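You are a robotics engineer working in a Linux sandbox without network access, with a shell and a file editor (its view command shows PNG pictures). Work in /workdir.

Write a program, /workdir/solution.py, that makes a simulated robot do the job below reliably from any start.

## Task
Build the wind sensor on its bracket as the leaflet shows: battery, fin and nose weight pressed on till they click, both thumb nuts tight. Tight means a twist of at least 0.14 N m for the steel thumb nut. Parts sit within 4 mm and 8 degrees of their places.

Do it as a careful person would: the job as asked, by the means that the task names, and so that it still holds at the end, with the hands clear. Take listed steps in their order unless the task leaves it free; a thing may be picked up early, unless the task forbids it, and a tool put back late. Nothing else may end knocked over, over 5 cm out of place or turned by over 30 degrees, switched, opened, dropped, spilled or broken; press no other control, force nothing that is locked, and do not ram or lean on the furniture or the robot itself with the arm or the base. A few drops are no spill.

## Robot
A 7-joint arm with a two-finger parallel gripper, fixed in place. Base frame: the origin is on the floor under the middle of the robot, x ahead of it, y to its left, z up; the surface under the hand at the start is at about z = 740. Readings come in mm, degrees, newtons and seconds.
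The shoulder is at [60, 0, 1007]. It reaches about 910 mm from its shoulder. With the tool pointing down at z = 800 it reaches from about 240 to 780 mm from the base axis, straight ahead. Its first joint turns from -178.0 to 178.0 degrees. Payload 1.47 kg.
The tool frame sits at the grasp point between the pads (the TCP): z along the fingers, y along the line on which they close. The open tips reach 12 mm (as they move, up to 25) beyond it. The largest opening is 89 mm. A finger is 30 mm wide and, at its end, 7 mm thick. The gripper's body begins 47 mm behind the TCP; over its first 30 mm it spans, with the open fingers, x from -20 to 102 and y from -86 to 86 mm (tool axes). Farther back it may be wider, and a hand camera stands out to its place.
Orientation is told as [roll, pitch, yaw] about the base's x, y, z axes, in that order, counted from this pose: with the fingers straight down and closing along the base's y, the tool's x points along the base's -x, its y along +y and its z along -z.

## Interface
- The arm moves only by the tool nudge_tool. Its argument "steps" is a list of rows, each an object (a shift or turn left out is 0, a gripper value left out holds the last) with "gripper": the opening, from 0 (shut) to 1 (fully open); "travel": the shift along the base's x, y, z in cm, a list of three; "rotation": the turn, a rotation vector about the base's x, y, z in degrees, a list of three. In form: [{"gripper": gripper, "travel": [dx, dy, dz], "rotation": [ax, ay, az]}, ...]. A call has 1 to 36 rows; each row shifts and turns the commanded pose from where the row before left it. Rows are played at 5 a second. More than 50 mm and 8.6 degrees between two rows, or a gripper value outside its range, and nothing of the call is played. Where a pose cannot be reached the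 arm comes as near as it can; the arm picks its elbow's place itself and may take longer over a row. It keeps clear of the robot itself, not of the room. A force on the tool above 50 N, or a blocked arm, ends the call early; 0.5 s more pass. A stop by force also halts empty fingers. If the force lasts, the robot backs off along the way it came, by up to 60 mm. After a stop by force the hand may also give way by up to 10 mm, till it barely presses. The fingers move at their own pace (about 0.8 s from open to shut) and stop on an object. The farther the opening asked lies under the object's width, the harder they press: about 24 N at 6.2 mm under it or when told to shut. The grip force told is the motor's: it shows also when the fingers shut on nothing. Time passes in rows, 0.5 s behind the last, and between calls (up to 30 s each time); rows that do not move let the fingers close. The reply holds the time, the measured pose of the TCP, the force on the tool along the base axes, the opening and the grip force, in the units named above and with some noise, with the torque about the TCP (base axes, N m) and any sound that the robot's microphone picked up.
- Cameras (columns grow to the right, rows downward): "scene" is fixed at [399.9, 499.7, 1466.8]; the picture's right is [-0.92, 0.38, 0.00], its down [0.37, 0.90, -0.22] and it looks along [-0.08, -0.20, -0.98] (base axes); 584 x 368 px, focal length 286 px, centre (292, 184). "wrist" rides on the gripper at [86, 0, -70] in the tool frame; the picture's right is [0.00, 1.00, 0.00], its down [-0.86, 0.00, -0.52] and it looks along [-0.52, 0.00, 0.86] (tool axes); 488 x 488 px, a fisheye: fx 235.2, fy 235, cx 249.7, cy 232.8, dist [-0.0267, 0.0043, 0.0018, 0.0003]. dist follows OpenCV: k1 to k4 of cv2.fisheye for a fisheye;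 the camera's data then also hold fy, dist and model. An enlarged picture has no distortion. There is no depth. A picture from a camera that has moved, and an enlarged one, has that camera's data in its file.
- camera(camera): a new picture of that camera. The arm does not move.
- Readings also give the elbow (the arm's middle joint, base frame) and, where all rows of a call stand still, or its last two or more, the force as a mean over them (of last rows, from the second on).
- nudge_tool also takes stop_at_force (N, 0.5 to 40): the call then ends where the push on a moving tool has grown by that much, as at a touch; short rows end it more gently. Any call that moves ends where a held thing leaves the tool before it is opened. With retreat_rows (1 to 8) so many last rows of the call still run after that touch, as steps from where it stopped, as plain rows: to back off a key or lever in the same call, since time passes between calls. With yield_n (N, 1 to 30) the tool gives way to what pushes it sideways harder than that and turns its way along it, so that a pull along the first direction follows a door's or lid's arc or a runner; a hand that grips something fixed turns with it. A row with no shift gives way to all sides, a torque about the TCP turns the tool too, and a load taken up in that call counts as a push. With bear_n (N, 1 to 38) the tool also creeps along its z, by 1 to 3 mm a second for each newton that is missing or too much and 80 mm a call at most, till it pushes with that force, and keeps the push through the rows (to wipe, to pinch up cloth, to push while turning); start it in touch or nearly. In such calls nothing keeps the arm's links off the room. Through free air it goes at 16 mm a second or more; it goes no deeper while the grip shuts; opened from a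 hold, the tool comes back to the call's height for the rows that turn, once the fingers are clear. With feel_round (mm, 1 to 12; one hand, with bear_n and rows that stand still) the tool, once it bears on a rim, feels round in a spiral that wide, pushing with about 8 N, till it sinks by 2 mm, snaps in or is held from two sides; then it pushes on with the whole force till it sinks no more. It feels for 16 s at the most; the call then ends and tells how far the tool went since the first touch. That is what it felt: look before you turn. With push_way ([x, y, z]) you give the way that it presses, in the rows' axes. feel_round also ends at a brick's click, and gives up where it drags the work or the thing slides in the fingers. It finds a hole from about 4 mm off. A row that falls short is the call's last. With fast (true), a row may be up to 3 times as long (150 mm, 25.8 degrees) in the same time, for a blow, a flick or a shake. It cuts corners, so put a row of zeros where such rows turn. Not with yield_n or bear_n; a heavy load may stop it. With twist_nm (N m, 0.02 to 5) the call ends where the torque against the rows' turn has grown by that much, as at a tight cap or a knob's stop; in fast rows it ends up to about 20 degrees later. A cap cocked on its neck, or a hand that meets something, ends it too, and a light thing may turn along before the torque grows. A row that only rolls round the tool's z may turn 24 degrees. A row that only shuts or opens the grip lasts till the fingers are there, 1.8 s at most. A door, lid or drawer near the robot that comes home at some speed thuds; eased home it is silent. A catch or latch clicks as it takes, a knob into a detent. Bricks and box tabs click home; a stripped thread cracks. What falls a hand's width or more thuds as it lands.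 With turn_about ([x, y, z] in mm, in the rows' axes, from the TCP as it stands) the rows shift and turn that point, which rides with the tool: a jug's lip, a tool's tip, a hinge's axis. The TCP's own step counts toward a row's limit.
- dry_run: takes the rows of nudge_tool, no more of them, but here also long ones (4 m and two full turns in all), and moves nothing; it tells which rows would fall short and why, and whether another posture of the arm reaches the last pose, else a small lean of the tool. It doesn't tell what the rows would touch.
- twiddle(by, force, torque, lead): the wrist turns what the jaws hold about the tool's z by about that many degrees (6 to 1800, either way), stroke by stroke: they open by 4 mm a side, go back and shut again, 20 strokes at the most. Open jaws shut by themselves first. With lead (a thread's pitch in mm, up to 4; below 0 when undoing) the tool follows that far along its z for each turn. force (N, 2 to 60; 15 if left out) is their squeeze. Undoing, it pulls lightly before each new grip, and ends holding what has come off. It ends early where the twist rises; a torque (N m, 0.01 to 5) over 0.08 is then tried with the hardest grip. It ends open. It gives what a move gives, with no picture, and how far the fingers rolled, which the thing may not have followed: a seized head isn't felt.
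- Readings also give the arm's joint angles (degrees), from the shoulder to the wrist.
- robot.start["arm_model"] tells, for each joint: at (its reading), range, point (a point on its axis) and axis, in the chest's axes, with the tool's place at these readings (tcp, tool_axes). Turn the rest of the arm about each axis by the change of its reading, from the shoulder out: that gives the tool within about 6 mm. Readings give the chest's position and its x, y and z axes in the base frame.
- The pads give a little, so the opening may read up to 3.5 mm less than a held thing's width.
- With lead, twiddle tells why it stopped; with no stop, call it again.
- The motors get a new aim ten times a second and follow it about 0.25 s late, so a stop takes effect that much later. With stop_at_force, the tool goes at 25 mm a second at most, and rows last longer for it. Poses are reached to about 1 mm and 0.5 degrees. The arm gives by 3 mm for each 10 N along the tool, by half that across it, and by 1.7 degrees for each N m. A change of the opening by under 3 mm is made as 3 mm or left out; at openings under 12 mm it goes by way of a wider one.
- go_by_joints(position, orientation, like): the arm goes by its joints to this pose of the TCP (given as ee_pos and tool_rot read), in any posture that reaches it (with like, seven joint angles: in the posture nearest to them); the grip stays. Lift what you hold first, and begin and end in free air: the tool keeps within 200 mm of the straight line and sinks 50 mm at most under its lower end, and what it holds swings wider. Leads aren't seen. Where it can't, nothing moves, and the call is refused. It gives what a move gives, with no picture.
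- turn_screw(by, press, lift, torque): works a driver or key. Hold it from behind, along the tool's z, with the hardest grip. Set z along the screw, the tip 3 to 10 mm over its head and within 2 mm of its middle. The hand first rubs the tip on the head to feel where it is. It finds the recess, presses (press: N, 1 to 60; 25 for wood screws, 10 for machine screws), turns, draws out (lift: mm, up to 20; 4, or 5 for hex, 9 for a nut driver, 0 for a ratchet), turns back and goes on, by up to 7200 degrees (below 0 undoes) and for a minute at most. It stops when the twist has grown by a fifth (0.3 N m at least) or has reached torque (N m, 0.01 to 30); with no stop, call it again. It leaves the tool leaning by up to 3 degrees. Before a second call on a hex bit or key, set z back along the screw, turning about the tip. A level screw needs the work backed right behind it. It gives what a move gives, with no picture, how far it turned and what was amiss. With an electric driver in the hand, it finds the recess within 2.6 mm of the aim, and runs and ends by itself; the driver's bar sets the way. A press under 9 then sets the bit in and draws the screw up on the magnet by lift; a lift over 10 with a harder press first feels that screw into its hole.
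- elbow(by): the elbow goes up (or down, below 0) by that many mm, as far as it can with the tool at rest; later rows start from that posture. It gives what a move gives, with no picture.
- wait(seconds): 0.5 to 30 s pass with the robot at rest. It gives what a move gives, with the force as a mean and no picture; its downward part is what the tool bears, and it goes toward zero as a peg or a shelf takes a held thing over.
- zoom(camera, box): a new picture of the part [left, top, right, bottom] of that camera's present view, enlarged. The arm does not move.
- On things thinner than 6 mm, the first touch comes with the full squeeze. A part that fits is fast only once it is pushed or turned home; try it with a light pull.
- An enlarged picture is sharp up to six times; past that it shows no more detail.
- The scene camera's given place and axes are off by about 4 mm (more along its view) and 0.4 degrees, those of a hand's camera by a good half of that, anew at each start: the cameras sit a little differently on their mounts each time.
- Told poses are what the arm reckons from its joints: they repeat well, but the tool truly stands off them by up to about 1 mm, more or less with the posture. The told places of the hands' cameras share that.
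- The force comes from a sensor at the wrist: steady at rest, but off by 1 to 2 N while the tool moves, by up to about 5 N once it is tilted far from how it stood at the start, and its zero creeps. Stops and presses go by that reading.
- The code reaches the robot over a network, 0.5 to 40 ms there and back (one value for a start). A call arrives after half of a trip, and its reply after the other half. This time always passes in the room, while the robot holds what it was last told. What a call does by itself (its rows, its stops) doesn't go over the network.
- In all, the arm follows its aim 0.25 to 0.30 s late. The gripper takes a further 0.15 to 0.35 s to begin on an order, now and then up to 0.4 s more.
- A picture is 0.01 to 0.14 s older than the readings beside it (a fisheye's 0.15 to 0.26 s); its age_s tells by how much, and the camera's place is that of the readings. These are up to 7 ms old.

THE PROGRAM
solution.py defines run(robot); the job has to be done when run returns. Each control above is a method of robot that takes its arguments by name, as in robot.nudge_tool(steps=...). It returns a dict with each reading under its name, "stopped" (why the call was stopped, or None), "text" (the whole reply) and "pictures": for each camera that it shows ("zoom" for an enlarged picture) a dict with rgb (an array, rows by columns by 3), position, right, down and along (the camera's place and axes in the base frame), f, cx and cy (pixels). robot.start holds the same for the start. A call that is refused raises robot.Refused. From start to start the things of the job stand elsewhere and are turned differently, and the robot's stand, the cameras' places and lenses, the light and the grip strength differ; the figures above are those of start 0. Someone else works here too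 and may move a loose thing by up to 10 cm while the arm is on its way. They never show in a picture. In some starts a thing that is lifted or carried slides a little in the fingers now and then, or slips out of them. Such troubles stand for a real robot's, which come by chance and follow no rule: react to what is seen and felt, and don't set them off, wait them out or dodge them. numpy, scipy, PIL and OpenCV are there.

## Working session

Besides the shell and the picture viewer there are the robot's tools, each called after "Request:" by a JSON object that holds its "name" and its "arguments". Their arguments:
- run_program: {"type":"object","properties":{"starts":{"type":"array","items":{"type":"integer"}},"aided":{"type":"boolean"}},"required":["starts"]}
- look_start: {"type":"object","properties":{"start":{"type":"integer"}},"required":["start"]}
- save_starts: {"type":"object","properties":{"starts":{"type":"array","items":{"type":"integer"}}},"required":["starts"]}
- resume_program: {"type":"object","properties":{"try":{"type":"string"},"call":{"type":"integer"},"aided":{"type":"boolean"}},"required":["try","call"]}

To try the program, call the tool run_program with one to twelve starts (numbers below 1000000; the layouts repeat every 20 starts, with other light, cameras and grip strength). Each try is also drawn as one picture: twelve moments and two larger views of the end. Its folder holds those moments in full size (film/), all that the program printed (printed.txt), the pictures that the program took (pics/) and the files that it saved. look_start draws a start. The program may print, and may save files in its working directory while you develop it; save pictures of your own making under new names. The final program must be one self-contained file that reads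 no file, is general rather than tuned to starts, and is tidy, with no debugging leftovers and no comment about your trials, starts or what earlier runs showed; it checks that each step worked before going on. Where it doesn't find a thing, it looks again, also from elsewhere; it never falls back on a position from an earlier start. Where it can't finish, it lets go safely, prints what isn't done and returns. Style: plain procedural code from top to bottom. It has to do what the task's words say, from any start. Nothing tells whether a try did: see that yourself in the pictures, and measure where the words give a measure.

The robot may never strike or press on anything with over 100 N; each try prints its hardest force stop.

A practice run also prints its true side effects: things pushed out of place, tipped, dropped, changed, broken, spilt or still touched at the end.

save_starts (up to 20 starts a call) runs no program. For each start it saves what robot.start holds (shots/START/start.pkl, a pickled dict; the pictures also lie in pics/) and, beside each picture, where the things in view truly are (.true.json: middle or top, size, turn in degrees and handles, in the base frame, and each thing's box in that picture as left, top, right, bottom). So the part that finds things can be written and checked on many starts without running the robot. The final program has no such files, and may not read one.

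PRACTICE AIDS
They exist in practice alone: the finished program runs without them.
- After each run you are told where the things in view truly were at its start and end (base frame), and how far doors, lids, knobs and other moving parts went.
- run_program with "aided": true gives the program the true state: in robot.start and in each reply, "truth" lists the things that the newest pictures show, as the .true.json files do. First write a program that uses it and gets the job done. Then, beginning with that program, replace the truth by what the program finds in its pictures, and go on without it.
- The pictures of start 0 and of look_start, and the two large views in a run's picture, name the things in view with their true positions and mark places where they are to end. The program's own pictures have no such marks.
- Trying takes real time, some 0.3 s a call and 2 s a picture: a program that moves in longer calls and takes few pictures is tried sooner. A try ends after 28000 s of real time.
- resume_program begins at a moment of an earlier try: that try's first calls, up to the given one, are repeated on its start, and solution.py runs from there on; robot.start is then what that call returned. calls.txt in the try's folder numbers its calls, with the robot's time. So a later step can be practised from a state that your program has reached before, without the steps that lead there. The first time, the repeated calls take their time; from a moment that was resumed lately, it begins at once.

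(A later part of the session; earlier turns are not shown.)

```bash
cd /workdir/dev; cat f_find.py e_hand.py
```

```text
from e_hand import *
# ---------------------------------------------------------------- finding things

CELL, SPAN = 2.0, 560
# Ranges of lightness, warmth and redness, as logarithms of ratios to the table's colour.
SHADES = {"grey": [(-1.0, 9), (-0.8, -0.11), (-9, 9)], "black": [(-9, -0.8), (-0.6, 0.15), (-9, 9)],
          "white": [(-0.55, 9), (-0.35, -0.08), (-9, 9)], "blue": [(-9, 9), (-9, -0.45), (-9, 9)],
          "brass": [(-9, 9), (0.2, 9), (-9, -0.12)], "wood": [(-9, 9), (0.2, 9), (-0.3, 0.3)],
          "red": [(-9, 9), (0.3, 9), (0.25, 9)]}
KINDS = {"bracket": (BRACKET, "grey black"), "cup stand": (CUP_STAND, "wood"), "fin stand": (FIN_STAND, "wood"),
         "fin": (FIN, "red"), "vane": (VANE, "grey"), "hub": (HUB, "grey"), "cup": (CUP, "black"),
         "battery": (BATTERY, "blue"), "nose": (NOSE, "brass"), "nut": (NUT, "white"),
         "bearing": (BEARING, "grey blue")}
STANDS = ["cup stand", "fin stand"]
# Reach, height and lean of the tool for a wide look.
VANTAGES = [(490, 350, 15), (620, 280, 25), (330, 280, 20), (720, 230, 25)]
# What could be taken for a part of vivid colour; for the others it is anything but the fin and the nose.
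LOOK_ALIKES = {"fin": ["leaflet"], "battery": ["leaflet", "bearing"], "nose": ["leaflet", "bracket"] + STANDS}
# The share of its edges that has to show for a part to count as found; a small round one fits all sorts of corners.
CONVINCING = {"bearing": 0.87, "nut": 0.85, "nose": 0.82, "fin": 0.66}
PALE_BODY = [(31, y, z) for y in range(-15, 16, 3) for z in (-54, -57, -60)]
table = SimpleNamespace(tone=None, gain=None, spots=np.zeros((0, 3)))
chance = np.random.default_rng(0)


def largest_part(mask):
    labels = ndimage.label(mask)[0]
    return labels == np.bincount(labels.ravel(), minlength=2)[1:].argmax() + 1


def tone_of(rgb):
    """Lightness, warmth and redness."""
    return np.log(cv2.GaussianBlur(rgb, (0, 0), 0.7) + 8) @ np.array([[1 / 3, 1, 1], [1 / 3, 0, -2], [1 / 3, -1, 1]])


def shade_of(rgb):
    """The tone against the table's, made up for how much the camera washes colours out."""
    return (tone_of(rgb) - table.tone) * [1, table.gain, table.gain]


def table_map(view):
    """Lays a wide view flat on the table: its colours, where the top is bare and where something lies on it."""
    eye, steps = view.pose[:3, 3], np.arange(-SPAN, SPAN, CELL)
    grid = np.stack(np.meshgrid(eye[0] + steps, eye[1] + steps, TABLE), -1)[:, :, 0]
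    pixels = project(view, grid)
    shown = ndimage.binary_erosion(seen(view, grid.reshape(-1, 3)).reshape(grid.shape[:2])
                                   & (norm(pixels - view.middle) < 1.1 * view.f), iterations=3)
    rgb = sample(view.rgb, pixels)
    tone = tone_of(rgb)
    light = tone[..., 0]
    smooth = ndimage.maximum_filter(light, 7) - ndimage.minimum_filter(light, 7) < 0.16
    neutral = np.median(sample(tone_of(view.rgb), project(view, apply(view.tool, PALE_BODY))), 0)
    plain = largest_part(shown & smooth & (tone[..., 1] > neutral[1] + 0.04) & (light > np.percentile(light, 90) - 0.6))
    if plain.sum() * CELL ** 2 < 30000:
        return None
    table.tone = np.median(tone[plain], 0)
    table.gain = np.clip(0.2 / (table.tone[1] - neutral[1]), 1, 2)
    tone = shade_of(rgb)
    like = (norm(tone[..., 1:]) < 0.12) & (abs(tone[..., 0] + 0.1) < 0.42)
    bare = largest_part(ndimage.binary_opening(shown & like))
    top = cv2.fillConvexPoly(np.zeros(bare.shape, np.uint8), cv2.convexHull(cv2.findNonZero(bare.astype(np.uint8))), 1)
    top = ndimage.binary_erosion(top, iterations=3)
    return SimpleNamespace(eye=eye, grid=grid, tone=tone, shown=shown, bare=bare, top=top)


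def cells_of(chart, points):
    """Where points show on a table map, as its columns and rows."""
    ray = points - chart.eye
    return (ray[..., :2] * ((TABLE - chart.eye[2]) / ray[..., 2:].clip(max=-20)) + SPAN) / CELL


def outlines(placed_solids, to_pixels, shape):
    """A mask of the pixels that these solids, each list of them with its pose, hide in some picture."""
    mask = np.zeros(shape, np.uint8)
    for solids, T in placed_solids:
        for solid in solids:
            pixels = to_pixels(apply(T, skin([solid], norm(solid.hi - solid.lo) / 6))).clip(-5000, 5000)
            cv2.fillConvexPoly(mask, cv2.convexHull(np.round(pixels).astype(np.int32)), 1)
    return mask > 0


def covered(chart, placed_solids, margin=4.0):
    """The cells of a table map that these solids hide."""
    hidden = outlines(placed_solids, lambda points: cells_of(chart, points), chart.bare.shape)
    return ndimage.distance_transform_edt(~hidden) * CELL <= margin


def likeness(tone, kind):
    """How well each pixel has one of the shades of a kind of thing, from 0 to 1."""
    ranges = np.array([SHADES[shade] for shade in KINDS[kind][1].split()])[:, None, None]
    inside_by = np.minimum(tone - ranges[..., 0], ranges[..., 1] - tone) / [0.4, 0.12, 0.15]
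    return (inside_by.min(-1).max(0) + 0.5).clip(0, 1)


def best_spots(chart, probes, spots, yaws):
    """For each yaw, the best spot for a thing whose probes, pairs of points and a map, should all score high."""
    found = []
    for yaw in yaws:
        score = 1
        for points, values in probes:
            cells = cells_of(chart, spots[:, None] + apply(turn(z=yaw), points))
            cells = np.round(cells).astype(int).clip(0, len(values) - 1)
            score = score * values[cells[..., 1], cells[..., 0]].mean(1)
        found.append((score.max(), upright(spots[score.argmax()], yaw)))
    return sorted(found, key=lambda pair: -pair[0])


def leaflet_pose(chart):
    """The leaflet is light along its foot and sides, and has bare table next to them."""
    foot, probes = shift(*BOARD[:3, 3] * [1, 1, 0]), []
    light = chart.shown & ~chart.bare & (chart.tone[..., 0] > -0.4) & (chart.tone[..., 1] < 0)
    for inward, values in ((9, light), (-9, chart.bare)):
        sides = np.vstack([line((x, 10, 0), (x, 70, 0), 6) for x in (inward - 210, 210 - inward)])
        for edge in (line((-200, inward, 0), (200, inward, 0), 20), sides):
            probes.append((apply(inverse(foot) @ BOARD, edge[:, :3]), cv2.GaussianBlur(1.0 * values, (0, 0), 3.5)))
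    border = ndimage.maximum_filter(probes[0][1], 9) * ndimage.maximum_filter(chart.bare, 9) > 0.3
    spots = chart.grid[::3, ::3][border[::3, ::3]]
    if not len(spots):
        return 0.0, None
    _, T = best_spots(chart, probes, spots, azimuth(chart.eye) - 90 + np.arange(-80, 81, 2))[0]
    spots = chart.grid[norm(chart.grid - T[:3, 3]) < 25]
    score, T = best_spots(chart, probes, spots, yaw_of(T) + np.arange(-3, 3.1, 0.5))[0]
    return score, T @ inverse(foot)


def yaws_of(model, rest):
    """The yaws to try for a thing that rests like this: the longer it is, the closer together."""
    size = np.ptp(apply(rest, model.skin)[:, :2], axis=0).max()
    return np.arange(0, max(model.symmetry if lean_of(rest) < 1 else 360, 1), np.clip(round(400 / size), 2, 10))


def coarse_poses(chart, model, values):
    """Scores and poses, best first, in which a thing would cover cells with high values."""
    rest = model.rests[0]
    points = apply(rest, model.skin)
    middle = np.r_[np.median(points[:, :2], 0), 0]
    probes = [(chance.permutation(points)[:90] - middle, values)]
    size = np.ptp(points[:, :2], axis=0).max()
    stride = 1 + int(size / 100)
    cells = chart.grid[::stride, ::stride][ndimage.maximum_filter(values, 9)[::stride, ::stride] > 0.3]
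    height, under_eye = chart.eye[2] - TABLE, np.r_[chart.eye[:2], TABLE]
    spots = cells + (under_eye - cells) * np.median(points[:, 2]) / height
    spots = spots[norm(spots - under_eye) < 1.15 * height]
    if not len(spots):
        return []
    around = np.mgrid[-1:1:40j, -1:1:40j, :1].reshape(3, -1).T * (size * 0.7 + 25) + np.median(points, 0)
    gap = cdist(around[:, :2], points[:, :2]).min(1)
    probes.append((around[abs(gap - 18) < 6][::3] - middle, 1 - 0.6 * values))
    return [(score, T @ shift(*-middle) @ rest) for score, T in best_spots(chart, probes, spots, yaws_of(model, rest))]


def poses_in_stand(chart):
    """Scores and poses, best first, of the fin either way round in its stand."""
    if "fin stand" not in world:
        return []
    stand = world["fin stand"].pose
    probes = [(apply(FIN.rests[0], FIN.skin[::5]), likeness(chart.tone, "fin") * chart.shown)]
    yaws = yaw_of(stand), yaw_of(stand) + 180
    return [(score, T @ FIN.rests[0]) for score, T in best_spots(chart, probes, stand[None, :3, 3], yaws)]


def wide_look(T):
    """Goes to T and maps the table from there; None where it can't."""
    try:
        travel(T)
    except Trouble:
        return None
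    come_to_rest()
    reply = arm.robot.camera(camera="wrist")
    view = hand_view(reply["pictures"]["wrist"])
    keep_view(view, reply, "wrist")  # DBG
    chart = table_map(view)
    if chart:
        note_spots(chart)
    return chart


def note_spots(chart):
    """Adds to the spots of a lattice that have 30 mm of bare table all round."""
    spots = chart.grid[10:-10:10, 10:-10:10].reshape(-1, 3) - np.r_[chart.eye[:2] % 20, 0]
    room = sample(ndimage.distance_transform_edt(chart.bare) * CELL, cells_of(chart, spots))[:, 0]
    table.spots = np.unique(np.vstack([table.spots, spots[room > 30].round()]), axis=0)


def from_edge(points):
    """How far points lie within the edge of the table, at the least."""
    sides = ConvexHull(table.spots[:, :2]).equations
    return 30 - (points[..., :2] @ sides[:, :2].T + sides[:, 2]).max(-1)


def overlook(bearing, reach=490, height=350, lean=15):
    """A tool pose high over the table, on this bearing from the shoulder."""
    bearing = np.clip(bearing, 8 - SWING, SWING - 8)
    point = apply(upright(arm.shoulder * [1, 1, 0], bearing), [reach, 0, TABLE + height])
    return tool_pose(point, bearing + 180, lean, bearing)


def overlooks(bearing):
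    """Tool poses from which to look over the table about this bearing, the most promising first."""
    ways = [(by, vantage) for by in (0, -32, 32, -64, 64) for vantage in VANTAGES if abs(bearing + by) < SWING + 16]
    ways.sort(key=lambda way: VANTAGES.index(way[1]) + abs(way[0]) / 30)
    return [overlook(bearing + by + chance.uniform(-6, 6), *vantage) for by, vantage in ways]


def pick_out(kind, chart, free):
    """Tries the likeliest place for a thing in an enlarged picture; gives the best fit there, or None."""
    model = KINDS[kind][0]
    values = cv2.GaussianBlur(likeness(chart.tone, kind) * free, (0, 0), 1.2)
    poses = poses_in_stand(chart) if kind == "fin" else coarse_poses(chart, model, values)
    if not poses or poses[0][0] < 0.25:
        return None
    (top, best), middle = poses[0], model.skin.mean(0)
    guesses = [T for score, T in poses if score > 0.75 * top and norm(apply(T, middle) - apply(best, middle)) < 30]
    view = snap(apply(best, model.skin), 12)
    spread = {"bracket": (2, 2, 3, 0.5, 0.5, 2), "cup": LOOSE}.get(kind, STANDING)
    found = search(model, guesses[:72], [view], spread, 10, others_than(), about=level_frame(model, model.rests[0]))
    say('pick_out', kind, view.n, 1, '%.2f %.2f' % (top, found.support), found.count, len(guesses), found.pose[:3, 3], found.pose[2, :3])  # DBG
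    return found


def survey(chart, names):
    """Looks on a table map for those of these things whose places aren't known. A cup may lie on its stand."""
    for kind, (model, _) in KINDS.items():
        wanted, misses = [name for name in names if kind_of(name) == kind and name not in world], 0
        known = others_than("cup stand") if kind == "cup" else others_than()
        free = wanted and chart.top & chart.shown & ~covered(chart, known)
        while wanted and misses < 3 and (found := pick_out(kind, chart, free)):
            free &= ~covered(chart, [(model.solids, found.pose)])
            if found.support > (0.55 if kind in ["bracket"] + STANDS else 0.65) and found.count > 20:
                world[wanted.pop(0)] = SimpleNamespace(model=model, pose=found.pose, base=None, support=found.support)
            else:
                misses += 1


def find(names, bearing):
    """Looks for the missing ones of these things from one place after another; tells whether all were found."""
    for T in overlooks(bearing):
        if any(name not in world for name in names) and (chart := wide_look(T)):
            survey(chart, names)
    return all(name in world for name in names)


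def look_alikes(kind):
    """The solids of the known things whose colour could be taken for that of a kind of part."""
    is_alike = lambda other: other in LOOK_ALIKES[kind] if kind in LOOK_ALIKES else other not in ("fin", "nose")
    return others_than(*(name for name in world if not is_alike(kind_of(name))))


def patches(chart, kind, lost_at):
    """Patches that nothing known accounts for; first the compact ones of a part's colour near where it was lost."""
    coloured = (likeness(chart.tone, kind) > 0.5) & ~covered(chart, look_alikes(kind))
    strange = ~chart.bare & ~covered(chart, others_than(), 10)
    height, points = chart.eye[2] - TABLE, KINDS[kind][0].skin
    mask = ndimage.binary_opening((coloured | strange) & chart.shown & (from_edge(chart.grid) > 0))
    weight, size = mask * (0.2 + coloured), 0.8 * norm(points.std(0)) / CELL
    score = cv2.GaussianBlur(weight, (0, 0), size) - cv2.GaussianBlur(weight, (0, 0), 2.5 * size)
    near = norm((chart.grid - chart.eye)[..., :2]) < 1.2 * height
    peaks = (score == ndimage.maximum_filter(score, int(4 * size))) & (score > 0.02) & near
    spots = chart.grid[peaks] + (chart.eye - chart.grid[peaks]) * 12 / height
    return spots[np.argsort(-score[peaks] / (300 + norm((spots - lost_at)[:, :2])))]


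def colour_map(view, kind):
    """How well each pixel has a part's colour; it is left open where something known may hide the part or mimic it."""
    def ahead(placed):
        return [(solids, T) for solids, T in placed if (T[:3, 3] - view.pose[:3, 3]) @ view.pose[:3, 2] > 20]

    mimics, hides = (outlines(placed, lambda points: project(view, points), view.rgb.shape[:2])
                     for placed in (ahead(look_alikes(kind)) + view.blockers, ahead(others_than())))
    mimics = ndimage.binary_dilation(mimics, iterations=3)
    return np.where(mimics, 0.4, np.maximum(likeness(shade_of(view.rgb), kind), 0.4 * hides)).astype(np.float32)


def blot(values, middle, radius):
    """Some pixels of the patch of high values that has most of itself near a middle, counted from there."""
    mask = ndimage.binary_opening(values > 0.7, iterations=2)
    labels = ndimage.label(ndimage.binary_dilation(mask, iterations=8))[0][mask]
    pixels = np.argwhere(mask)[:, ::-1] - middle
    if not len(pixels):
        return np.zeros((1, 2))
    best = np.bincount(labels, np.exp(-(2 * norm(pixels) / radius) ** 2)).argmax()
    return chance.choice(pixels[labels == best], 32)


def tumbled(kind, spot, views):
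    """Poses of any sort near a spot in which a part would just cover its colour in the views; best first."""
    model, maps = KINDS[kind][0], [colour_map(view, kind) for view in views]
    middle = model.skin.mean(0)
    points = chance.permutation(model.skin)[:90] - middle
    size = norm(points).max()
    scales = [view.f / norm(spot - view.pose[:3, 3]) for view in views]
    blots = [blot(values, project(view, spot), (size + 15) * scale) / scale
             for view, values, scale in zip(views, maps, scales)]

    def scores(rotations, places, blur):
        cloud = (rotations.as_matrix() @ points.T).transpose(0, 2, 1) + places[:, None]
        total = -(TABLE - 1 - cloud[..., 2].min(1)).clip(min=0) / 6
        for view, values, scale, b in zip(views, maps, scales, blots):
            pixels = project(view, cloud)
            a, b = np.float32((pixels - project(view, spot)) / scale), np.float32(b)
            gaps = ((a * a).sum(-1)[..., None] - 2 * a @ b.T).min(1) + (b * b).sum(1)
            total += sample(cv2.GaussianBlur(values, (0, 0), blur * scale), pixels).mean((1, 2))
            total += (1 / (1 + gaps / (4 + blur) ** 2)).mean(1)
        return total

    rotations = Rotation.random(6000, random_state=chance)
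    places = spot + chance.normal(size=(6000, 3)) * (4 + size / 5)
    places[:, 2] = TABLE - (rotations.as_matrix()[:, 2] @ points.T).min(1) + chance.exponential(6, 6000)
    kept = np.argsort(-scores(rotations, places, 4))[:120]
    for step in np.geomspace(7, 0.5, 18):
        each = np.repeat(kept, 20)
        jolts = chance.normal(size=(len(each), 6)) * step * (np.arange(len(each)) % 20 > 0)[:, None]
        rotations, places = Rotation.from_rotvec(jolts[:, 3:] / size) * rotations[each], places[each] + jolts[:, :3] / 2
        score = scores(rotations, places, 0.5 + step / 3)
        kept = 20 * np.arange(120) + score.reshape(120, 20).argmax(1)
    return [shift(*places[i]) @ turn(*rotations[i].as_rotvec(degrees=True)) @ shift(*-middle)
            for i in kept[np.argsort(-score[kept])]]


def is_convincing(kind, found, views, *ignored):
    """Whether a fit rests on enough of a part, well supported; and a part of vivid colour has to show it."""
    model = KINDS[kind][0]
    shown = sum(len(visible_edges(model, found.pose, view)) for view in views)
    if found.support < CONVINCING.get(kind, 0.72) or found.count < max(40, 0.35 * shown):
        return False
    points, others = apply(found.pose, model.skin), others_than(*ignored)
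    tones = np.vstack([sample(shade_of(view.rgb), project(view, points[seen(view, points, others)])) for view in views])
    return kind not in LOOK_ALIKES or likeness(tones[None], kind).sum() > 0.3 * len(tones)


def identify(kind, spot, views):
    """The pose of a part that lies near a spot in whatever way; None where the views don't show one."""
    model, guesses, others = KINDS[kind][0], tumbled(kind, spot, views), others_than()
    middle = model.skin.mean(0)
    fits = [fit(model, T, views, LOOSE, 3, others, about=shift(*middle)) for T in distinct(model, guesses, 14)]
    fits.append(refine(model, max(fits, key=lambda f: f.support), views, others))
    for rest in model.rests:
        centred = shift(*-apply(rest, middle) * [1, 1, 0]) @ rest
        level = [upright((*place[:2], TABLE), yaw) @ centred
                 for place in (apply(guesses[0], middle), spot) for yaw in yaws_of(model, rest)]
        spread = LOOSE if model is CUP else STANDING
        fits.append(search(model, level, views, spread, 10, others, about=level_frame(model, rest)))
        fits[-1].support += 0.03
    say('identify', kind, views[0].n, spot, ' '.join('%.2f' % f.support for f in fits))  # DBG
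    found = next((f for f in sorted(fits, key=lambda f: -f.support) if is_convincing(kind, f, views)), None)
    found and say('identified', '%.2f' % found.support, found.count, found.pose[:3, 3], found.pose[2, :3])  # DBG
    return found and as_it_lies(model, found.pose, views)
from d_arm import *
# ---------------------------------------------------------------- measuring things

STANDING = (2, 2, 0.7, 0, 0, 4)
LOOSE = (3, 3, 3, 4, 4, 4)
HELD = (1.5, 1.5, 1.5, 4, 4, 4)
EDGE_ON = (0.3, 0.5, 0.5, 0.5, 0.5, 0.5)
SEEN, CLEARLY_SEEN = 0.6, 0.88


def kind_of(name):
    return name.rstrip(" 123")


def riders_of(base):
    """The parts that turn with the hub or the vane."""
    return [name for name, item in world.items() if item.base == base != "bracket"]


def others_than(*names):
    return [(item.model.solids, item.pose) for name, item in world.items() if name not in names]


def in_sight(points, T, *names):
    """The share of these points, on the named things, that nothing hides from the camera of a tool at T."""
    arm.lens.pose = T @ CAMERA
    near = [(solids, pose) for solids, pose in others_than(arm.held, *names) if norm(pose[:3, 3] - points[0]) < 330]
    return seen(arm.lens, points, near).mean()


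def body_of(name):
    """Some points all over a thing."""
    item = world[name]
    return apply(item.pose, item.model.skin[::1 + len(item.model.skin) // 30])


def put(name, pose):
    """Notes where a thing is now, with what rides on it."""
    for rider in riders_of(name):
        world[rider].pose = pose @ inverse(world[name].pose) @ world[rider].pose
    world[name].pose = pose


def carry_along():
    if arm.held:
        put(arm.held, arm.pose @ arm.in_hand)


def picture_of(name, margin=6.0):
    come_to_rest()
    carry_along()
    item = world[name]
    return snap(apply(item.pose, item.model.skin), margin)


def pivoted(T, frame, axis, angles):
    """The poses that T takes when it is turned by these angles about an axis of a frame."""
    return [frame @ turn(**{axis: angle}) @ inverse(frame) @ T for angle in angles]


def turning(frame, axis, angles):
    return pivoted(np.eye(4), frame, axis, angles)


def rest_of(model, T):
    """Of the ways in which a thing can rest, the number of the one nearest to a pose."""
    return int(np.argmax([rest[2, :3] @ T[2, :3] for rest in model.rests]))


def has_fallen(name):
    return rest_of(world[name].model, world[name].pose) > 0


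def level_frame(model, rest):
    """The frame in the middle of a model that is level when it rests like this."""
    return shift(*model.skin.mean(0)) @ turn(*-rotvec(rest))


def measure(name, views, spread, turnings=([np.eye(4)],), reach=8.0, enough=CLEARLY_SEEN, ways=np.eye(3)[:2],
            fewest=0, **options):
    """Fits a thing to views; tells whether it was seen.

    While the fit is poor, it searches through one turning after the other: a list of moves to try on
    the thing, in its own axes.
    """
    item, firm = world[name], [rider for rider in riders_of(name) if rider != "fin"]
    others = others_than(name, *firm)
    riders = [(world[rider].model, inverse(item.pose) @ world[rider].pose) for rider in firm]
    model = SimpleNamespace(**{**vars(item.model), "riders": riders})
    best = fit(model, item.pose, views, spread, 3.0, others, **options)
    for moves in turnings:
        if best.support < enough:
            guesses = [start @ move for start in (best.pose, item.pose) for move in moves]
            found = search(model, guesses, views, spread, reach, others, ways, **options)
            best = found if (found.support - best.support) * found.count > 6 else best
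    say('measure', name, views[0].n, offset(item.pose, best.pose), 'support %.2f' % best.support, best.count)  # DBG
    was_seen = best.support > SEEN and best.count >= fewest
    if was_seen:
        put(name, best.pose)
    return was_seen


def label_side(T, view):
    """Which end of a battery at T has the lettering: 1 for its top, -1 for its bottom, 0 if the view doesn't tell."""
    for side, z in ((1, 32), (-1, 0)):
        points = apply(T, np.mgrid[-13:13:27j, -4:4:9j, z:z + 1].reshape(3, -1).T)
        if side * T[:3, 2] @ unit(view.pose[:3, 3] - points[0]) > 0.25 and seen(view, points).mean() > 0.9:
            blue, white = np.percentile(sample(view.rgb, project(view, points))[:, 0] + 8, (30, 92))
            return side if white > 1.45 * blue else -side
    return 0


def as_it_lies(model, T, views):
    """Corrects a loose part's pose: a battery's lettering tells its way up, and a fallen part lies flat."""
    if model is BATTERY and sum(label_side(T, view) for view in views) < 0:
        T = T @ shift(z=32) @ HEAD
    rest = rest_of(model, T)
    level = level_frame(model, model.rests[rest])
    frame, height = T @ level, TABLE + (model.rests[rest] @ level)[2, 3]
    if rest and model is not CUP and lean_of(frame) < 8 and frame[2, 3] < height + 1.5:
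        return upright((*frame[:2, 3], height), yaw_of(frame)) @ inverse(level)
    return T


def measure_on_table(name, views):
    """Measures a loose part, which may have been turned a little, or turned end for end; tells whether it was seen."""
    item = world[name]
    level = level_frame(item.model, item.model.rests[rest_of(item.model, item.pose)])
    spread = STANDING if lean_of(item.pose @ level) < 0.01 and item.model is not CUP else LOOSE
    turnings = [turning(level, "z", range(-12, 13, 3)), [turn(z=180)], turning(level, "z", range(0, 360, 6))]
    was_seen = measure(name, views, spread, turnings, about=level)
    item.pose = as_it_lies(item.model, item.pose, views)
    return was_seen


def find_in_hand():
    """Finds how the held part sits between the fingers now; tells whether it was seen."""
    item, views = world[arm.held], [picture_of(arm.held)]
    pads = inverse(item.pose) @ arm.pose @ shift(z=tip_of(arm.opening) - 5)
    turnings = [turning(pads, "y", range(-30, 31, 3))]
    if item.model is CUP:
        turnings += [turning(shift(*BOWL.centre), axis, range(-24, 25, 3)) for axis in "yxzy"]
    if item.model is VANE:
        turnings += [turning(np.eye(4), "z", np.arange(-21, 22, 1.5)), turning(pads, "y", np.arange(-21, 22, 1.5))]
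        views.append(snap(apply(item.pose, BOSS)))
    spread, enough = (EDGE_ON, SEEN) if item.model is FIN and arm.width < 10 else (HELD, CLEARLY_SEEN)
    squeezed = views[0].tool if item.model is CUP else None
    was_seen = arm.opening > arm.width / 2 and measure(arm.held, views, spread, turnings, 8, enough,
                                                       arm.pose[:3, [0, 2]].T, about=pads, squeezed=squeezed)
    arm.in_hand = inverse(arm.pose) @ item.pose
    return was_seen


def measure_in_hand():
    if not find_in_hand():
        raise Trouble(f"the {arm.held} isn't seen in the hand")


def measure_base(base, focus=None, any_way=False):
    """Measures the bracket, or the hub or the vane with what rides on it, from where the hand is."""
    item, middle = world[base], shift(z=14)
    views = [] if focus is None else [snap(apply(item.pose, focus), 6)]
    if base == "bracket":
        return measure(base, views, (2, 2, 0.5, 0, 0, 0), reach=4, enough=0.75)
    fine, length = (1, 128) if base == "vane" else (3, 28)
    turnings = [[turn(z=yaw) @ nod for yaw in range(-span, span + 1, fine) for nod in turning(middle, "y", nods)]
                for span, nods in [(3, range(-6, 7, 2)), (30, (-3, 0, 3))] + any_way * [(180, [0])]]
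    whole = snap(item.pose[:3, 3], length + 14) if any_way else picture_of(base, 14)
    from_above = unit(whole.pose[:3, 3] - item.pose[:3, 3])[2] > 0.4
    spread = (0.8, 0.8, 0.6, 1, 1.5, 3 if from_above else 0.3)
    return measure(base, [whole] + views, spread, turnings if from_above else [], 1.25, 0.75,
                   fewest=100 * (base == "vane"), about=middle, axle=apply(world["bracket"].pose, AXLES[base]))


# ---------------------------------------------------------------- taking and leaving

def set_grip(opening):
    return play([arm.aim], opening)


def feel_to(T, force, step=2.0):
    """Goes straight toward T until it pushes with this force; gives the distance that is left."""
    play(between(arm.aim, T, step, 2), stop_at_force=force)
    return norm(arm.pose[:3, 3] - T[:3, 3])


def bear_along(poses, force, **options):
    """Moves through the poses, pushing down with a force."""
    return play(poses, bear_n=float(np.clip(force + arm.idle_force[2], 1, 38)), push_way=[0, 0, -1], **options)


def bear_down(force, rows=8, at=None, **options):
    """Pushes down on the spot. The arm gives sideways under the force, so the tool may be brought back to a pose."""
    return bear_along([arm.aim if at is None else at] * rows, force, **options)


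def hover(name, grip):
    set_grip(grip.opening)
    travel(world[name].pose @ grip.tool @ shift(z=-40))


def take_hold(name, grip):
    """From just over a thing, goes down to it and shuts the fingers on it."""
    goal = world[name].pose @ grip.tool
    go_straight(goal @ shift(z=-28))
    if feel_to(goal, 6, 4) > 3:
        go_straight(goal @ shift(z=-40), 10)
        raise Trouble(f"the fingers met something on the way to the {name}")
    if arm.reply["stopped"]:
        go_straight(shift(z=1) @ arm.aim)
    arm.width = grip.width
    set_grip(0)
    if not max(2, grip.width - 5) < arm.opening < grip.width + 3 + 0.5 * abs(grip.askew):
        let_go()
        raise Trouble(f"the fingers missed the {name}")


def start_carrying(name, grip):
    arm.held, arm.in_hand = name, inverse(arm.pose) @ world[name].pose @ grip.tool @ inverse(grip.shut)


def let_go():
    carry_along()
    set_grip(max(arm.width, arm.opening) + 10)
    arm.held = arm.width = None
    feel_to(arm.aim @ shift(z=-40), 15, 8)
```

```bash
cd /workdir/dev; cat g_plan.py; cat c_fit.py
```

```text
from f_find import *
# ---------------------------------------------------------------- grips

def grip_at(tool, width, cost, askew=0.0, about=np.eye(4)):
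    """A grip; one that comes at the part askew, about an upright line, turns it square as it shuts."""
    return SimpleNamespace(tool=about @ turn(z=askew) @ inverse(about) @ tool, shut=tool, width=width, askew=askew,
                           opening=width + 13 + 0.8 * abs(askew), cost=cost + abs(askew) / 2)


def pinch(point, yaw, lean, width, cost=0.0, aside=None, askew=0.0):
    """A grip from above on the upright line through a point, with the pads reaching down to that point.

    The fingers close along yaw + 90 and lean about that line; their middle may be set aside.
    """
    aside = np.clip(lean / 3, -9, 9) if aside is None else aside
    lift = (15 - aside * np.sign(lean)) * abs(np.sin(np.radians(lean)))
    tool = shift(*point) @ shift(z=lift) @ turn(z=yaw) @ POINTING_DOWN @ turn(y=lean) @ shift(aside, 0, -tip_of(width))
    return grip_at(tool, width, cost + abs(lean) / 5, askew, shift(*point))


def bite(grip, top):
    """How much of a part's upright middle line, up to this height, lies well between the pads."""
    points = apply(inverse(grip.shut), np.arange(0, top, 0.5)[:, None] * UP)
    return 0.5 * ((abs(points[:, 0]) < 13) & (points[:, 2] < tip_of(grip.width) - 0.5)).sum()


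def grip_across(frame, width, depth, cost, askew=0.0):
    """A grip that closes along a frame's y and comes along its z, till the tips are depth beyond its origin."""
    return grip_at(frame @ shift(z=depth - tip_of(width)), width, cost, askew, shift(*frame[:3, 3]))


def rim_grip(spin, lean, flip, depth=5.0):
    """A grip across a cup's rim, spun away from the line of its peg, and leaning away from the side of its mouth."""
    frame = shift(*BOWL.centre) @ turn(y=spin) @ turn(x=-90) @ turn(y=lean) @ turn(z=flip)
    return grip_across(frame, 40, depth, abs(spin) / 10 + abs(wrap(lean, 180)) / 15 + (5 - depth) / 2)


def edge_grip(height, lean, flip, askew=0.0, depth=7.0):
    """A grip on the fin from edge to edge, where they run side by side."""
    frame = shift(0.43 * height, 0, height) @ turn(y=23) @ turn(x=lean) @ POINTING_DOWN @ turn(z=90 + flip)
    return grip_across(frame, 33, depth + abs(askew) / 4, 8 + abs(lean) / 20 + (7 - depth) / 2, askew)


def fallen_grips(kind):
    """Grips from all round, for a part that may lie anyhow."""
    product, circle_of = itertools.product, lambda step: range(-180, 180, step)
    if kind == "cup":
        return [rim_grip(spin, lean, flip, depth) for spin, lean, flip, depth
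                in product(range(-60, 61, 12), [*circle_of(12), 177.7, -177.7], (0, 180), (5, 0, -1, -2))
                if depth > 0 or abs(lean) > 150]
    if kind == "fin":
        return ([edge_grip(*way) for way in product((28, 34), circle_of(10), (0, 180), [0], (7, 1.3))]
                + [grip_across(shift(x, 0, z) @ turn(y=lean) @ turn(z=flip), 4, depth, 7 - depth / 2)
                   for (x, z), lean, flip, depth
                   in product([(4, 16), (12, 34), (18, 54), (15, 12), (21, 27)], circle_of(8), (0, 180), (10, 4))])
    lines = {"battery": [(upright((0, 0, 16), yaw), 22 + yaw % 180 / 6.4) for yaw in circle_of(90)],
             "vane": [(shift(x, 0, 6) @ turn(x=side), 11.8) for x in (30, 50) for side in circle_of(90)]}.get(kind)
    if lines is None:
        z, width = {"bearing": (11, 22), "hub": (6.6, 56), "nut": (9.5, 27.8), "nose": (8, 20)}[kind]
        lines = [(upright((0, 0, z), yaw), width) for yaw in circle_of(15)]
    return [grip_across(frame @ turn(y=lean), width, depth, (7 - depth) / 2)
            for (frame, width), lean, depth in product(lines, circle_of(9), (7, 3, 0, -3))]


def standing_grips(kind, fine):
    product = itertools.product
    yaws, leans = (range(0, 360, 6), range(-60, 61, 5)) if fine else (range(0, 360, 15), range(-40, 41, 8))
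    if kind == "cup":
        angles = range(-60, 61, 6) if fine else range(-45, 46, 15)
        return [rim_grip(*way) for way in product(angles, angles, (0, 180))]
    if kind == "fin":
        skews = (0, -5, 5, -10, 10, -15, 15) if fine else (0,)
        return ([pinch((x, 0, z), yaw, lean, 4, (z - 16) / 5, askew=askew) for (x, z), yaw, lean, askew
                 in product([(4, 16), (9, 26), (14, 38), (16, 50)], (0, 180), range(-84, 85, 6), skews)]
                + [edge_grip(*way) for way in product((30, 36), range(-90, 91, 6), (0, 180), skews)])
    if kind == "battery":
        return [pinch((0, 0, 15), yaw, lean, 22 + yaw % 180 / 6.4, yaw % 180 / 90)
                for yaw, lean in product(range(0, 360, 90), leans)]
    heights, top, width = {"bearing": ((13, 7, 2), 21, 22), "hub": ((15.5, 19), 28, 18), "vane": ((13.5, 18), 28, 20),
                           "nut": ((4.5, 1, 9), 15.5, 27.8), "nose": ((4, 1, 8), 15.5, 20)}[kind]
    grips = [pinch((0, 0, heights[0]), yaw, lean, width) for yaw, lean in product(yaws, leans)]
    if fine:
        grips += [pinch((0, 0, z), yaw, lean, width, 2 + heights.index(z) + 0.6 * max(0, abs(aside) - 9), aside)
                  for z, yaw, lean, aside in [*product(heights, range(0, 360, 10), range(-50, 51, 10), (-9, 0, 9)),
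                                              *product(heights, range(0, 360, 6), range(-15, 16, 5), (-11, 11))]]
    grips = [grip for grip in grips if bite(grip, top) >= 3]
    if kind == "vane":
        grips += [pinch((x, 0, 2), yaw, lean, 11.8, x / 15) for x, yaw, lean in product((28, 60), (0, 180), leans)]
    return grips


@functools.cache
def grips_for(kind, use):
    """The grips for a kind of part, cheapest first: to fit it, square ones to make it fast,
    plain ones, fine ones for tight places, or those for a fallen one."""
    if use == "fallen":
        grips = fallen_grips(kind)
    elif use == "square" and kind == "fin":
        grips = [pinch((2, 0, 14), yaw, lean, 4) for yaw in (0, 180) for lean in range(-40, 41, 4)]
    elif use in ("fit", "square") and kind == "nut":
        grips = [pinch((0, 0, 4.5), yaw, lean, 27.8, 0.6 * abs(lean), 0)
                 for yaw in range(0, 360, 15) for lean in range(-8, 9, 2)]
    else:
        grips = standing_grips(kind, use == "fine" or (use == "fit" and kind == "fin"))
    return sorted(grips, key=lambda grip: grip.cost)


# ---------------------------------------------------------------- planning

tried = collections.Counter()


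def way_is_clear(way, opening, points):
    return bool(way) and all(clearance(*stop, opening, points) > 1 for stop in way[1::2] + way[-1:])


def stance(T, opening, points, lift=0.0):
    """How awkward it is for the arm to work at this pose, and its joint angles there. Infinite where it can't.

    The hand has to be able to draw back along its fingers, and to rise by lift.
    """
    best = np.inf, None
    for joints in postures(T) if hand_height(T, opening) > 0.3 else []:
        gap = clearance(T, joints, opening, points)
        cost = twistedness(joints) + max(0, 8 - gap) / 1.5 + 1.5 * max(0, 3.5 - gap)
        if gap > 1 and cost < best[0]:
            back, up = straight_way(T, joints, T @ shift(z=-40)), straight_way(T, joints, shift(z=lift) @ T)
            if up and way_is_clear(back, opening, points):
                cost += max(0, 48 - min(joints[3], back[-1][1][3] + 5, up[-1][1][3] + 5)) / 5
                best = min(best, (cost, joints), key=lambda pair: pair[0])
    return best


def gap_after(name, v, points):
    """The room between a part and the points once it is shifted by v."""
    item = world[name]
    return -depth_in(item.model.solids, apply(inverse(shift(*v) @ item.pose), points)).max(initial=-25)


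def level_shifts(name, lengths, points):
    """The level shifts of these lengths that a part is free to make."""
    tightest = min(gap_after(name, 0 * UP, points), 1) - 1
    for length in lengths:
        for v in (apply(turn(z=angle), [length, 0, 0]) for angle in range(0, 360 if length else 1, 30)):
            shares = np.linspace(0, 1, length // 7 + 1)
            if all(gap_after(name, v * share + 2 * UP, points) > tightest for share in shares):
                yield v


def ways_out(name, points):
    """The shortest level shifts after which a part, which may lie under something, can be lifted."""
    item = world[name]
    points = points[norm(points - item.pose[:3, 3]) < norm(item.model.skin).max() + 160]
    now = gap_after(name, 0 * UP, points)
    can_rise = lambda v: all(gap_after(name, v + z * UP, points) > min(now + z / 15 - 2, 3) for z in range(6, 61, 6))
    return (list(filter(can_rise, level_shifts(name, [0], points)))
            or list(itertools.islice(filter(can_rise, level_shifts(name, (15, 30, 45, 60), points)), 8)))


def way_out(T, joints, width, shifts, points):
    """The first of these shifts that the hand can follow as well, and then rise."""
    for v in shifts:
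        aside = shift(*v + 2 * UP) @ T
        poses = between(T, aside, 8) + between(aside, shift(z=22) @ aside, 8)
        if way_is_clear(way_through(T, joints, poses), width, points):
            return v
    return None


def best_grip(name, places, use, limit=np.inf, lift=20.0):
    """The cheapest grip with which a part can be taken where it lies and set in one of the places."""
    item, points, plan, known = world[name], obstacles(name), None, {}
    shifts = ways_out(name, obstacles(name, f"{name} stand"))
    for grip in grips_for(kind_of(name), use) if shifts and places else []:
        T = item.pose @ grip.tool
        if grip.cost >= limit - 0.3:
            break
        if (hand_height(T, grip.width) < 0.4
                or all(hand_height(place @ grip.shut, grip.width) < 0.4 for place in places)
                or len(places) == 1 and not postures(places[0] @ grip.shut)):
            continue
        cost, joints = stance(T, grip.opening, points)
        cost += grip.cost + 2 * tried[name, id(grip)]
        if cost < limit - 0.3:
            cost += 6 * (1 - in_sight(body_of(name), T @ shift(z=-40), name))
        out = way_out(T, joints, grip.width, shifts, points) if cost < limit - 0.3 else None
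        for place in places if out is not None else []:
            key = np.round(place @ grip.shut, 2).tobytes()
            known[key] = known.get(key) or stance(place @ grip.shut, grip.width + 10, points, lift)
            if cost + known[key][0] < limit - 0.1:
                limit = cost + known[key][0]
                plan = SimpleNamespace(cost=limit, name=name, grip=grip, place=place, out=out)
    return plan


def spun(T, symmetry):
    """All the poses in which a thing looks as it does at T."""
    return [T @ turn(z=angle) for angle in range(0, 360, symmetry or 30)]


def remoteness(spots, points, room):
    """How ill spots suit a part: they should be well within reach and the table's edge, with room from the points."""
    cramped = (room - cdist(spots[:, :2], points[:, :2]).min(1)).clip(min=0) / 6
    behind = (abs(np.array([azimuth(spot) for spot in spots])) - 95).clip(min=0)
    far = abs(norm((spots - arm.shoulder)[:, :2]) - 500) / 60
    return cramped + behind + far + (100 - from_edge(spots)).clip(min=0) / 15


def best_drag(name):
    """A pose in which the shut fingers bear on a part, and the shift that draws it to the best place; or None."""
    item, points, best = world[name], obstacles(name), (np.inf, None)
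    body = apply(item.pose, item.model.skin)
    middle, bearing = body.mean(0), azimuth(body.mean(0))
    shifts = [v for v in level_shifts(name, (40, 80, 120), points) if from_edge(body + v).min() > 40]
    costs = 3 * remoteness(middle + shifts, points[::5], 40) if shifts else []
    for nearer, lean, yaw in itertools.product((0, 12, 24), range(0, 71, 7), (180, 0)):
        spot = body[np.argmax(body[:, 2] - norm(body - apply(upright(middle, bearing), [-nearer, 0, 0])))]
        T = tool_pose(spot, bearing + yaw, lean, bearing)
        T = T @ shift(15 * np.sign(T[2, 0]) * (lean > 0), 0, -tip_of(0))
        cost, joints = stance(T, 0, points, 20)
        for i in np.argsort(costs):
            total = cost + nearer / 6 + costs[i]
            if total < best[0] and way_is_clear(straight_way(T, joints, shift(*shifts[i]) @ T), 0, points):
                best = total, (T, shifts[i])
    return best[1]


def spare_places(name, rest, rise):
    """Poses just over the bare table, well within reach and away from the sensor, from which a part comes to rest."""
    item, spots = world[name], table.spots
    if name == "fin" and rest == 0:
        stands = spun(world["fin stand"].pose, 180) if "fin stand" in world else []
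        return [T @ shift(z=12) @ FIN.rests[0] for T in stands]
    points = np.vstack([obstacles(name)[::5], apply(world["bracket"].pose, SENSOR.skin)])
    costs = remoteness(spots, points, 90) + norm(spots - item.pose[:3, 3]) / 200
    rests = spun(item.model.rests[rest], item.model.symmetry if rest else 360)
    rise -= min(5, lowest(item.model, rests[0]))
    foot, chosen, places = apply(rests[0], item.model.skin[::7]) * [1, 1, 0], [], []
    for spot in spots[np.argsort(costs)[:300]]:
        if len(chosen) < 3 and all(norm(spot - other) > 80 for other in chosen):
            poses = [upright(spot, yaw) @ shift(*-foot.mean(0)) for yaw in range(0, 360, 30)]
            poses = [shift(z=rise) @ T @ R for T in poses if cdist(apply(T, foot), spots).min(1).max() < 30
                     and cdist(apply(T, foot)[:, :2], points[:, :2]).min() > 30 for R in rests]
            chosen, places = chosen + [spot] * bool(poses), places + poses
    return places
from b_models import *
# ---------------------------------------------------------------- fitting models to pictures

def project(view, points):
    """Pixel places of points of the base frame."""
    p = (np.asarray(points, float) - view.pose[:3, 3]) @ view.pose[:3, :3]
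    if view.fisheye is None:
        return view.middle + view.f * p[..., :2] / p[..., 2:].clip(min=1.0)
    r = norm(p[..., :2]) + 1e-9
    a = np.arctan2(r, p[..., 2])
    bent = a * (1 + sum(k * a ** (2 * i + 2) for i, k in enumerate(view.fisheye)))
    return view.middle + view.f * p[..., :2] * (bent / r)[..., None]


def inside(view, pixels, margin=2.0):
    rows, columns = view.rgb.shape[:2]
    return ((pixels > margin) & (pixels < np.array([columns, rows]) - 1 - margin)).all(-1)


def sample(image, pixels):
    flat = pixels.reshape(-1, 2).astype(np.float32)
    padded = np.zeros((-(-len(flat) // 512) * 512 + 512, 2), np.float32)
    padded[:len(flat)] = flat
    values = cv2.remap(image, padded.reshape(-1, 512, 2), None, cv2.INTER_LINEAR, borderMode=cv2.BORDER_REPLICATE)
    values = values.reshape(len(padded), -1)
    return values[:len(flat)].reshape(*pixels.shape[:-1], values.shape[1])


def make_view(picture):
    """A picture with its camera; blockers are the (solids, pose) of the hand as it stood."""
    told = np.eye(4)
    told[:3, :3] = Rotation.from_matrix(np.c_[picture["right"], picture["down"], picture["along"]]).as_matrix()
    told[:3, 3] = picture["position"]
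    rgb = np.asarray(picture["rgb"], np.float32)
    tone = np.sqrt(cv2.GaussianBlur(rgb, (0, 0), 0.8) + 6)
    grain = np.percentile(abs(rgb - cv2.GaussianBlur(rgb, (0, 0), 2)), 40) / 0.52
    return SimpleNamespace(rgb=rgb, tone=tone, grain=grain, told=told,
                           pose=told, f=picture["f"], middle=np.array([picture["cx"], picture["cy"]]) - 0.5,
                           fisheye=picture["dist"] if picture.get("model") == "fisheye" else None,
                           blockers=[])


def seen(view, points, others=()):
    """Which points of the base frame are in the picture and not behind the hand or the others."""
    eye = view.pose[:3, 3]
    ok = inside(view, project(view, points)) & ((points - eye) @ view.pose[:3, 2] > 10)
    for solids, T in list(others) + view.blockers:
        back = inverse(T)
        ok[ok] = ~hidden_by(solids, apply(back, points[ok]), apply(back, eye), slack=-0.3)
    return ok


def visible_edges(model, T, view, others=()):
    """The edges that show of a model at T and of its riders, which are pairs of a model and its place on this one."""
    eye = apply(inverse(T), view.pose[:3, 3])
    edges = np.vstack(model.edges + [silhouette(s, eye) for s in model.rounds])
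    edges = edges[~hidden_by(model.solids, edges[:, :3], eye)]
    edges = edges[norm(np.cross(edges[:, 3:], unit(eye - edges[:, :3]))) > 0.15]
    edges = edges[seen(view, apply(T, edges[:, :3]), [*others, *((m.solids, T @ place) for m, place in model.riders)])]
    return np.vstack([edges] + [moved_edge(place, visible_edges(m, T @ place, view, [*others, (model.solids, T)]))
                                for m, place in model.riders])


def edge_normals(view, T, edges):
    """Pixel places, unit normals and pixels per mm of model edges."""
    points = apply(T, edges[:, :3])
    pixels = project(view, points)
    tangent = unit(project(view, apply(T, edges[:, :3] + 0.2 * edges[:, 3:])) - pixels)
    away = points - view.pose[:3, 3]
    scale = view.f / (away @ view.pose[:3, 2] if view.fisheye is None else norm(away))
    return pixels, tangent @ [[0, 1], [-1, 0]], scale


def edge_matches(model, T, view, reach, others=()):
    """For each visible edge point, the three strongest steps of colour across it within reach."""
    edges = visible_edges(model, T, view, others)
    if len(edges) < 4:
        return None
    pixels, normal, scale = edge_normals(view, T, edges)
    half = int(max(3, reach * np.median(scale))) + 2
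    across = np.arange(-half, half + 1.0)
    spots = pixels[:, None] + across[:, None] * normal[:, None]
    side = (normal @ [[0, 1], [-1, 0]])[:, None] * np.clip(0.5 * np.median(scale), 0.7, 2.5)
    profile = sum(sample(view.tone, spots + k * side) for k in (-1, -0.5, 0, 0.5, 1)) / 5
    slope = norm(profile[:, 2:] - profile[:, :-2]) * inside(view, spots[:, 1:-1], 1)
    noise = np.maximum(0.12, 0.8 * view.grain / profile[:, 2:-2].mean(-1))
    a, b, c = slope[:, :-2], slope[:, 1:-1], slope[:, 2:]
    peaks = np.where((b >= a) & (b > c), (b - noise).clip(min=0) / (b + 0.35), 0)
    place = across[2:-2] + (0.5 * (a - c) / (a - 2 * b + c - 1e-6)).clip(-0.5, 0.5)
    best = np.argsort(-peaks, 1)[:, :3]
    return SimpleNamespace(view=view, points=edges[:, :3], normal=normal, scale=scale,
                           targets=(pixels * normal).sum(1)[:, None] + np.take_along_axis(place, best, 1),
                           strength=np.take_along_axis(peaks, best, 1))


def edge_errors(match, T, camera=None):
    """Distances in mm from the model's edge points to their candidate steps."""
    view = match.view if camera is None else SimpleNamespace(**{**vars(match.view), "pose": camera})
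    across = (project(view, apply(T, match.points)) * match.normal).sum(1)
    return (match.targets - across[:, None]) / match.scale[:, None]


def settle(errors, strength, spread, start, width):
    """Robust least squares: errors(v) gives candidates' errors, spread is each parameter's prior."""
    v, free = start.copy(), np.flatnonzero(spread > 0)
    base = errors(start)
    slopes = np.stack([(base - errors(start + 0.01 * np.eye(len(v))[i]))[:, 0] / 0.01 for i in free], 1)
    rows = np.arange(len(base))
    for narrow in (1.0, 1.0, 0.8, 0.6, 0.5, 0.5):
        error = base - (slopes @ (v - start)[free])[:, None]
        weight = strength / (1 + (error / (width * narrow)) ** 2) ** 2
        best = weight.argmax(1)
        error, weight = error[rows, best], weight[rows, best] / (0.25 + 0.5 * width) ** 2
        normal = (slopes * weight[:, None]).T @ slopes + np.diag(spread[free] ** -2.0)
        v[free] += np.linalg.solve(normal, slopes.T @ (weight * error) - v[free] / spread[free] ** 2)
    return v


def fit(model, guess, views, spread, reach=3.0, others=(), about=np.eye(4), squeezed=None, axle=None):
    """The pose near the guess at which the model's edges lie on the pictures' edges.

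    spread tells how far each shift and turn may be off, in the axes of the frame about, which rides
    on the model. A thing squeezed by a tool at some pose gives a little between its fingers; one on
    an axle is expected upright at that point. Also tells the share of the visible edge points that
    found support, and their number.
    """
    expected = (guess if axle is None else upright(axle, yaw_of(guess))) @ about

    def placed(u):
        return nudged(expected, u[:6]) @ inverse(about)

    def drawn(u):
        if squeezed is None:
            return placed(u)
        return squeezed @ np.diag([1, 0.96 + u[6] / 100, 1, 1]) @ inverse(squeezed) @ placed(u)

    spread, v = np.r_[spread, squeezed is not None], np.r_[offset(expected, guess @ about), 0]
    for width in (reach, reach * 0.6, max(0.8, reach * 0.3), 0.7, 0.5):
        matches = [m for m in (edge_matches(model, drawn(v), view, 1.5 * width, others) for view in views) if m]
        if not matches:
            return SimpleNamespace(pose=guess, support=0.0, count=0)
        strength = np.vstack([m.strength for m in matches])
        errors = lambda u: np.vstack([edge_errors(m, drawn(u)) for m in matches])
        v = settle(errors, strength, spread, v, width)
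    blur = np.concatenate([np.maximum(0.45, 0.8 / m.scale) for m in matches])[:, None]
    support = ((abs(errors(v)) < blur) * (strength / 0.3).clip(max=1)).max(1)
    return SimpleNamespace(pose=placed(v), support=support.mean(), count=len(support))


def slide(model, T, view, reach, others, ways):
    """Tries all shifts of a pose along two ways, within reach; gives the best score of its edges and that pose."""
    edges = visible_edges(model, T, view, others)
    if len(edges) < 12:
        return 0.0, T
    edges = edges[::1 + len(edges) // 160]
    pixels, normal, scale = edge_normals(view, T, edges)
    slopes = np.stack([project(view, apply(T, edges[:, :3]) + way) - pixels for way in ways], -1)
    steps = np.arange(-reach, reach + 0.1, 1.25)
    shifts = np.array(list(itertools.product(steps, steps)))
    spots, across = pixels + (slopes @ shifts.T).transpose(2, 0, 1), normal * np.maximum(scale, 1.3)[:, None]
    step = norm(sample(view.tone, spots + across) - sample(view.tone, spots - across))
    score = (step / (step + 0.8)).mean(1)
    return score.max(), shift(*shifts[score.argmax()] @ ways) @ T


def distinct(model, poses, most):
    """The first few of these poses that differ from each other."""
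    kept = []
    for T in poses:
        if len(kept) < most and all(norm(apply(T, model.skin) - apply(other, model.skin)).max() > 4 for other in kept):
            kept.append(T)
    return kept


def search(model, guesses, views, spread, reach, others=(), ways=np.eye(3)[:2], **options):
    """Like fit, but from many rough guesses, each of which may be off by reach."""
    slid = sorted((slide(model, T, views[0], reach, others, ways) for T in guesses), key=lambda pair: -pair[0])
    fits = [fit(model, T, views, spread, 2.5, others, **options) for T in distinct(model, [T for _, T in slid], 4)]
    return max(fits, key=lambda found: found.support)


def refine(model, found, views, others):
    """Lets a poor fit wander on, and gives the best that it comes by."""
    fits, middle = [found], shift(*model.skin.mean(0))
    while found.support < 0.8 and len(fits) < 8:
        fits.append(fit(model, fits[-1].pose, views, (5, 5, 5, 10, 10, 10), 5, others, about=middle))
    return max(fits, key=lambda each: each.support)


def calibrate(model, guess, views):
    """How the camera sits on its mount, and the pose of a fixed thing seen from several sides."""
    spread, v = np.array([3, 3, 3, 0.4, 0.4, 0.4, 5, 5, 0.02, 0, 0, 2]), np.zeros(12)
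    poses = [slide(model, guess, view, 12.5, (), np.eye(3)[:2])[1] for view in views]
    for reach, width in ((1.5, 8), (4.5, 3), (3, 2), (2, 1.2), (1.2, 0.8), (0.9, 0.6), (0.75, 0.5)):
        matches = [m for m in (edge_matches(model, T, view, reach) for T, view in zip(poses, views)) if m]
        errors = lambda u: np.vstack([edge_errors(m, nudged(guess, u[6:]), nudged(m.view.told, u[:6]))
                                      for m in matches])
        v = settle(errors, np.vstack([m.strength for m in matches]), spread, v, width)
        poses = [nudged(guess, v[6:])] * len(views)
        for view in views:
            view.pose = nudged(view.told, v[:6])
    return nudged(np.eye(4), v[:6]), poses[0]
```

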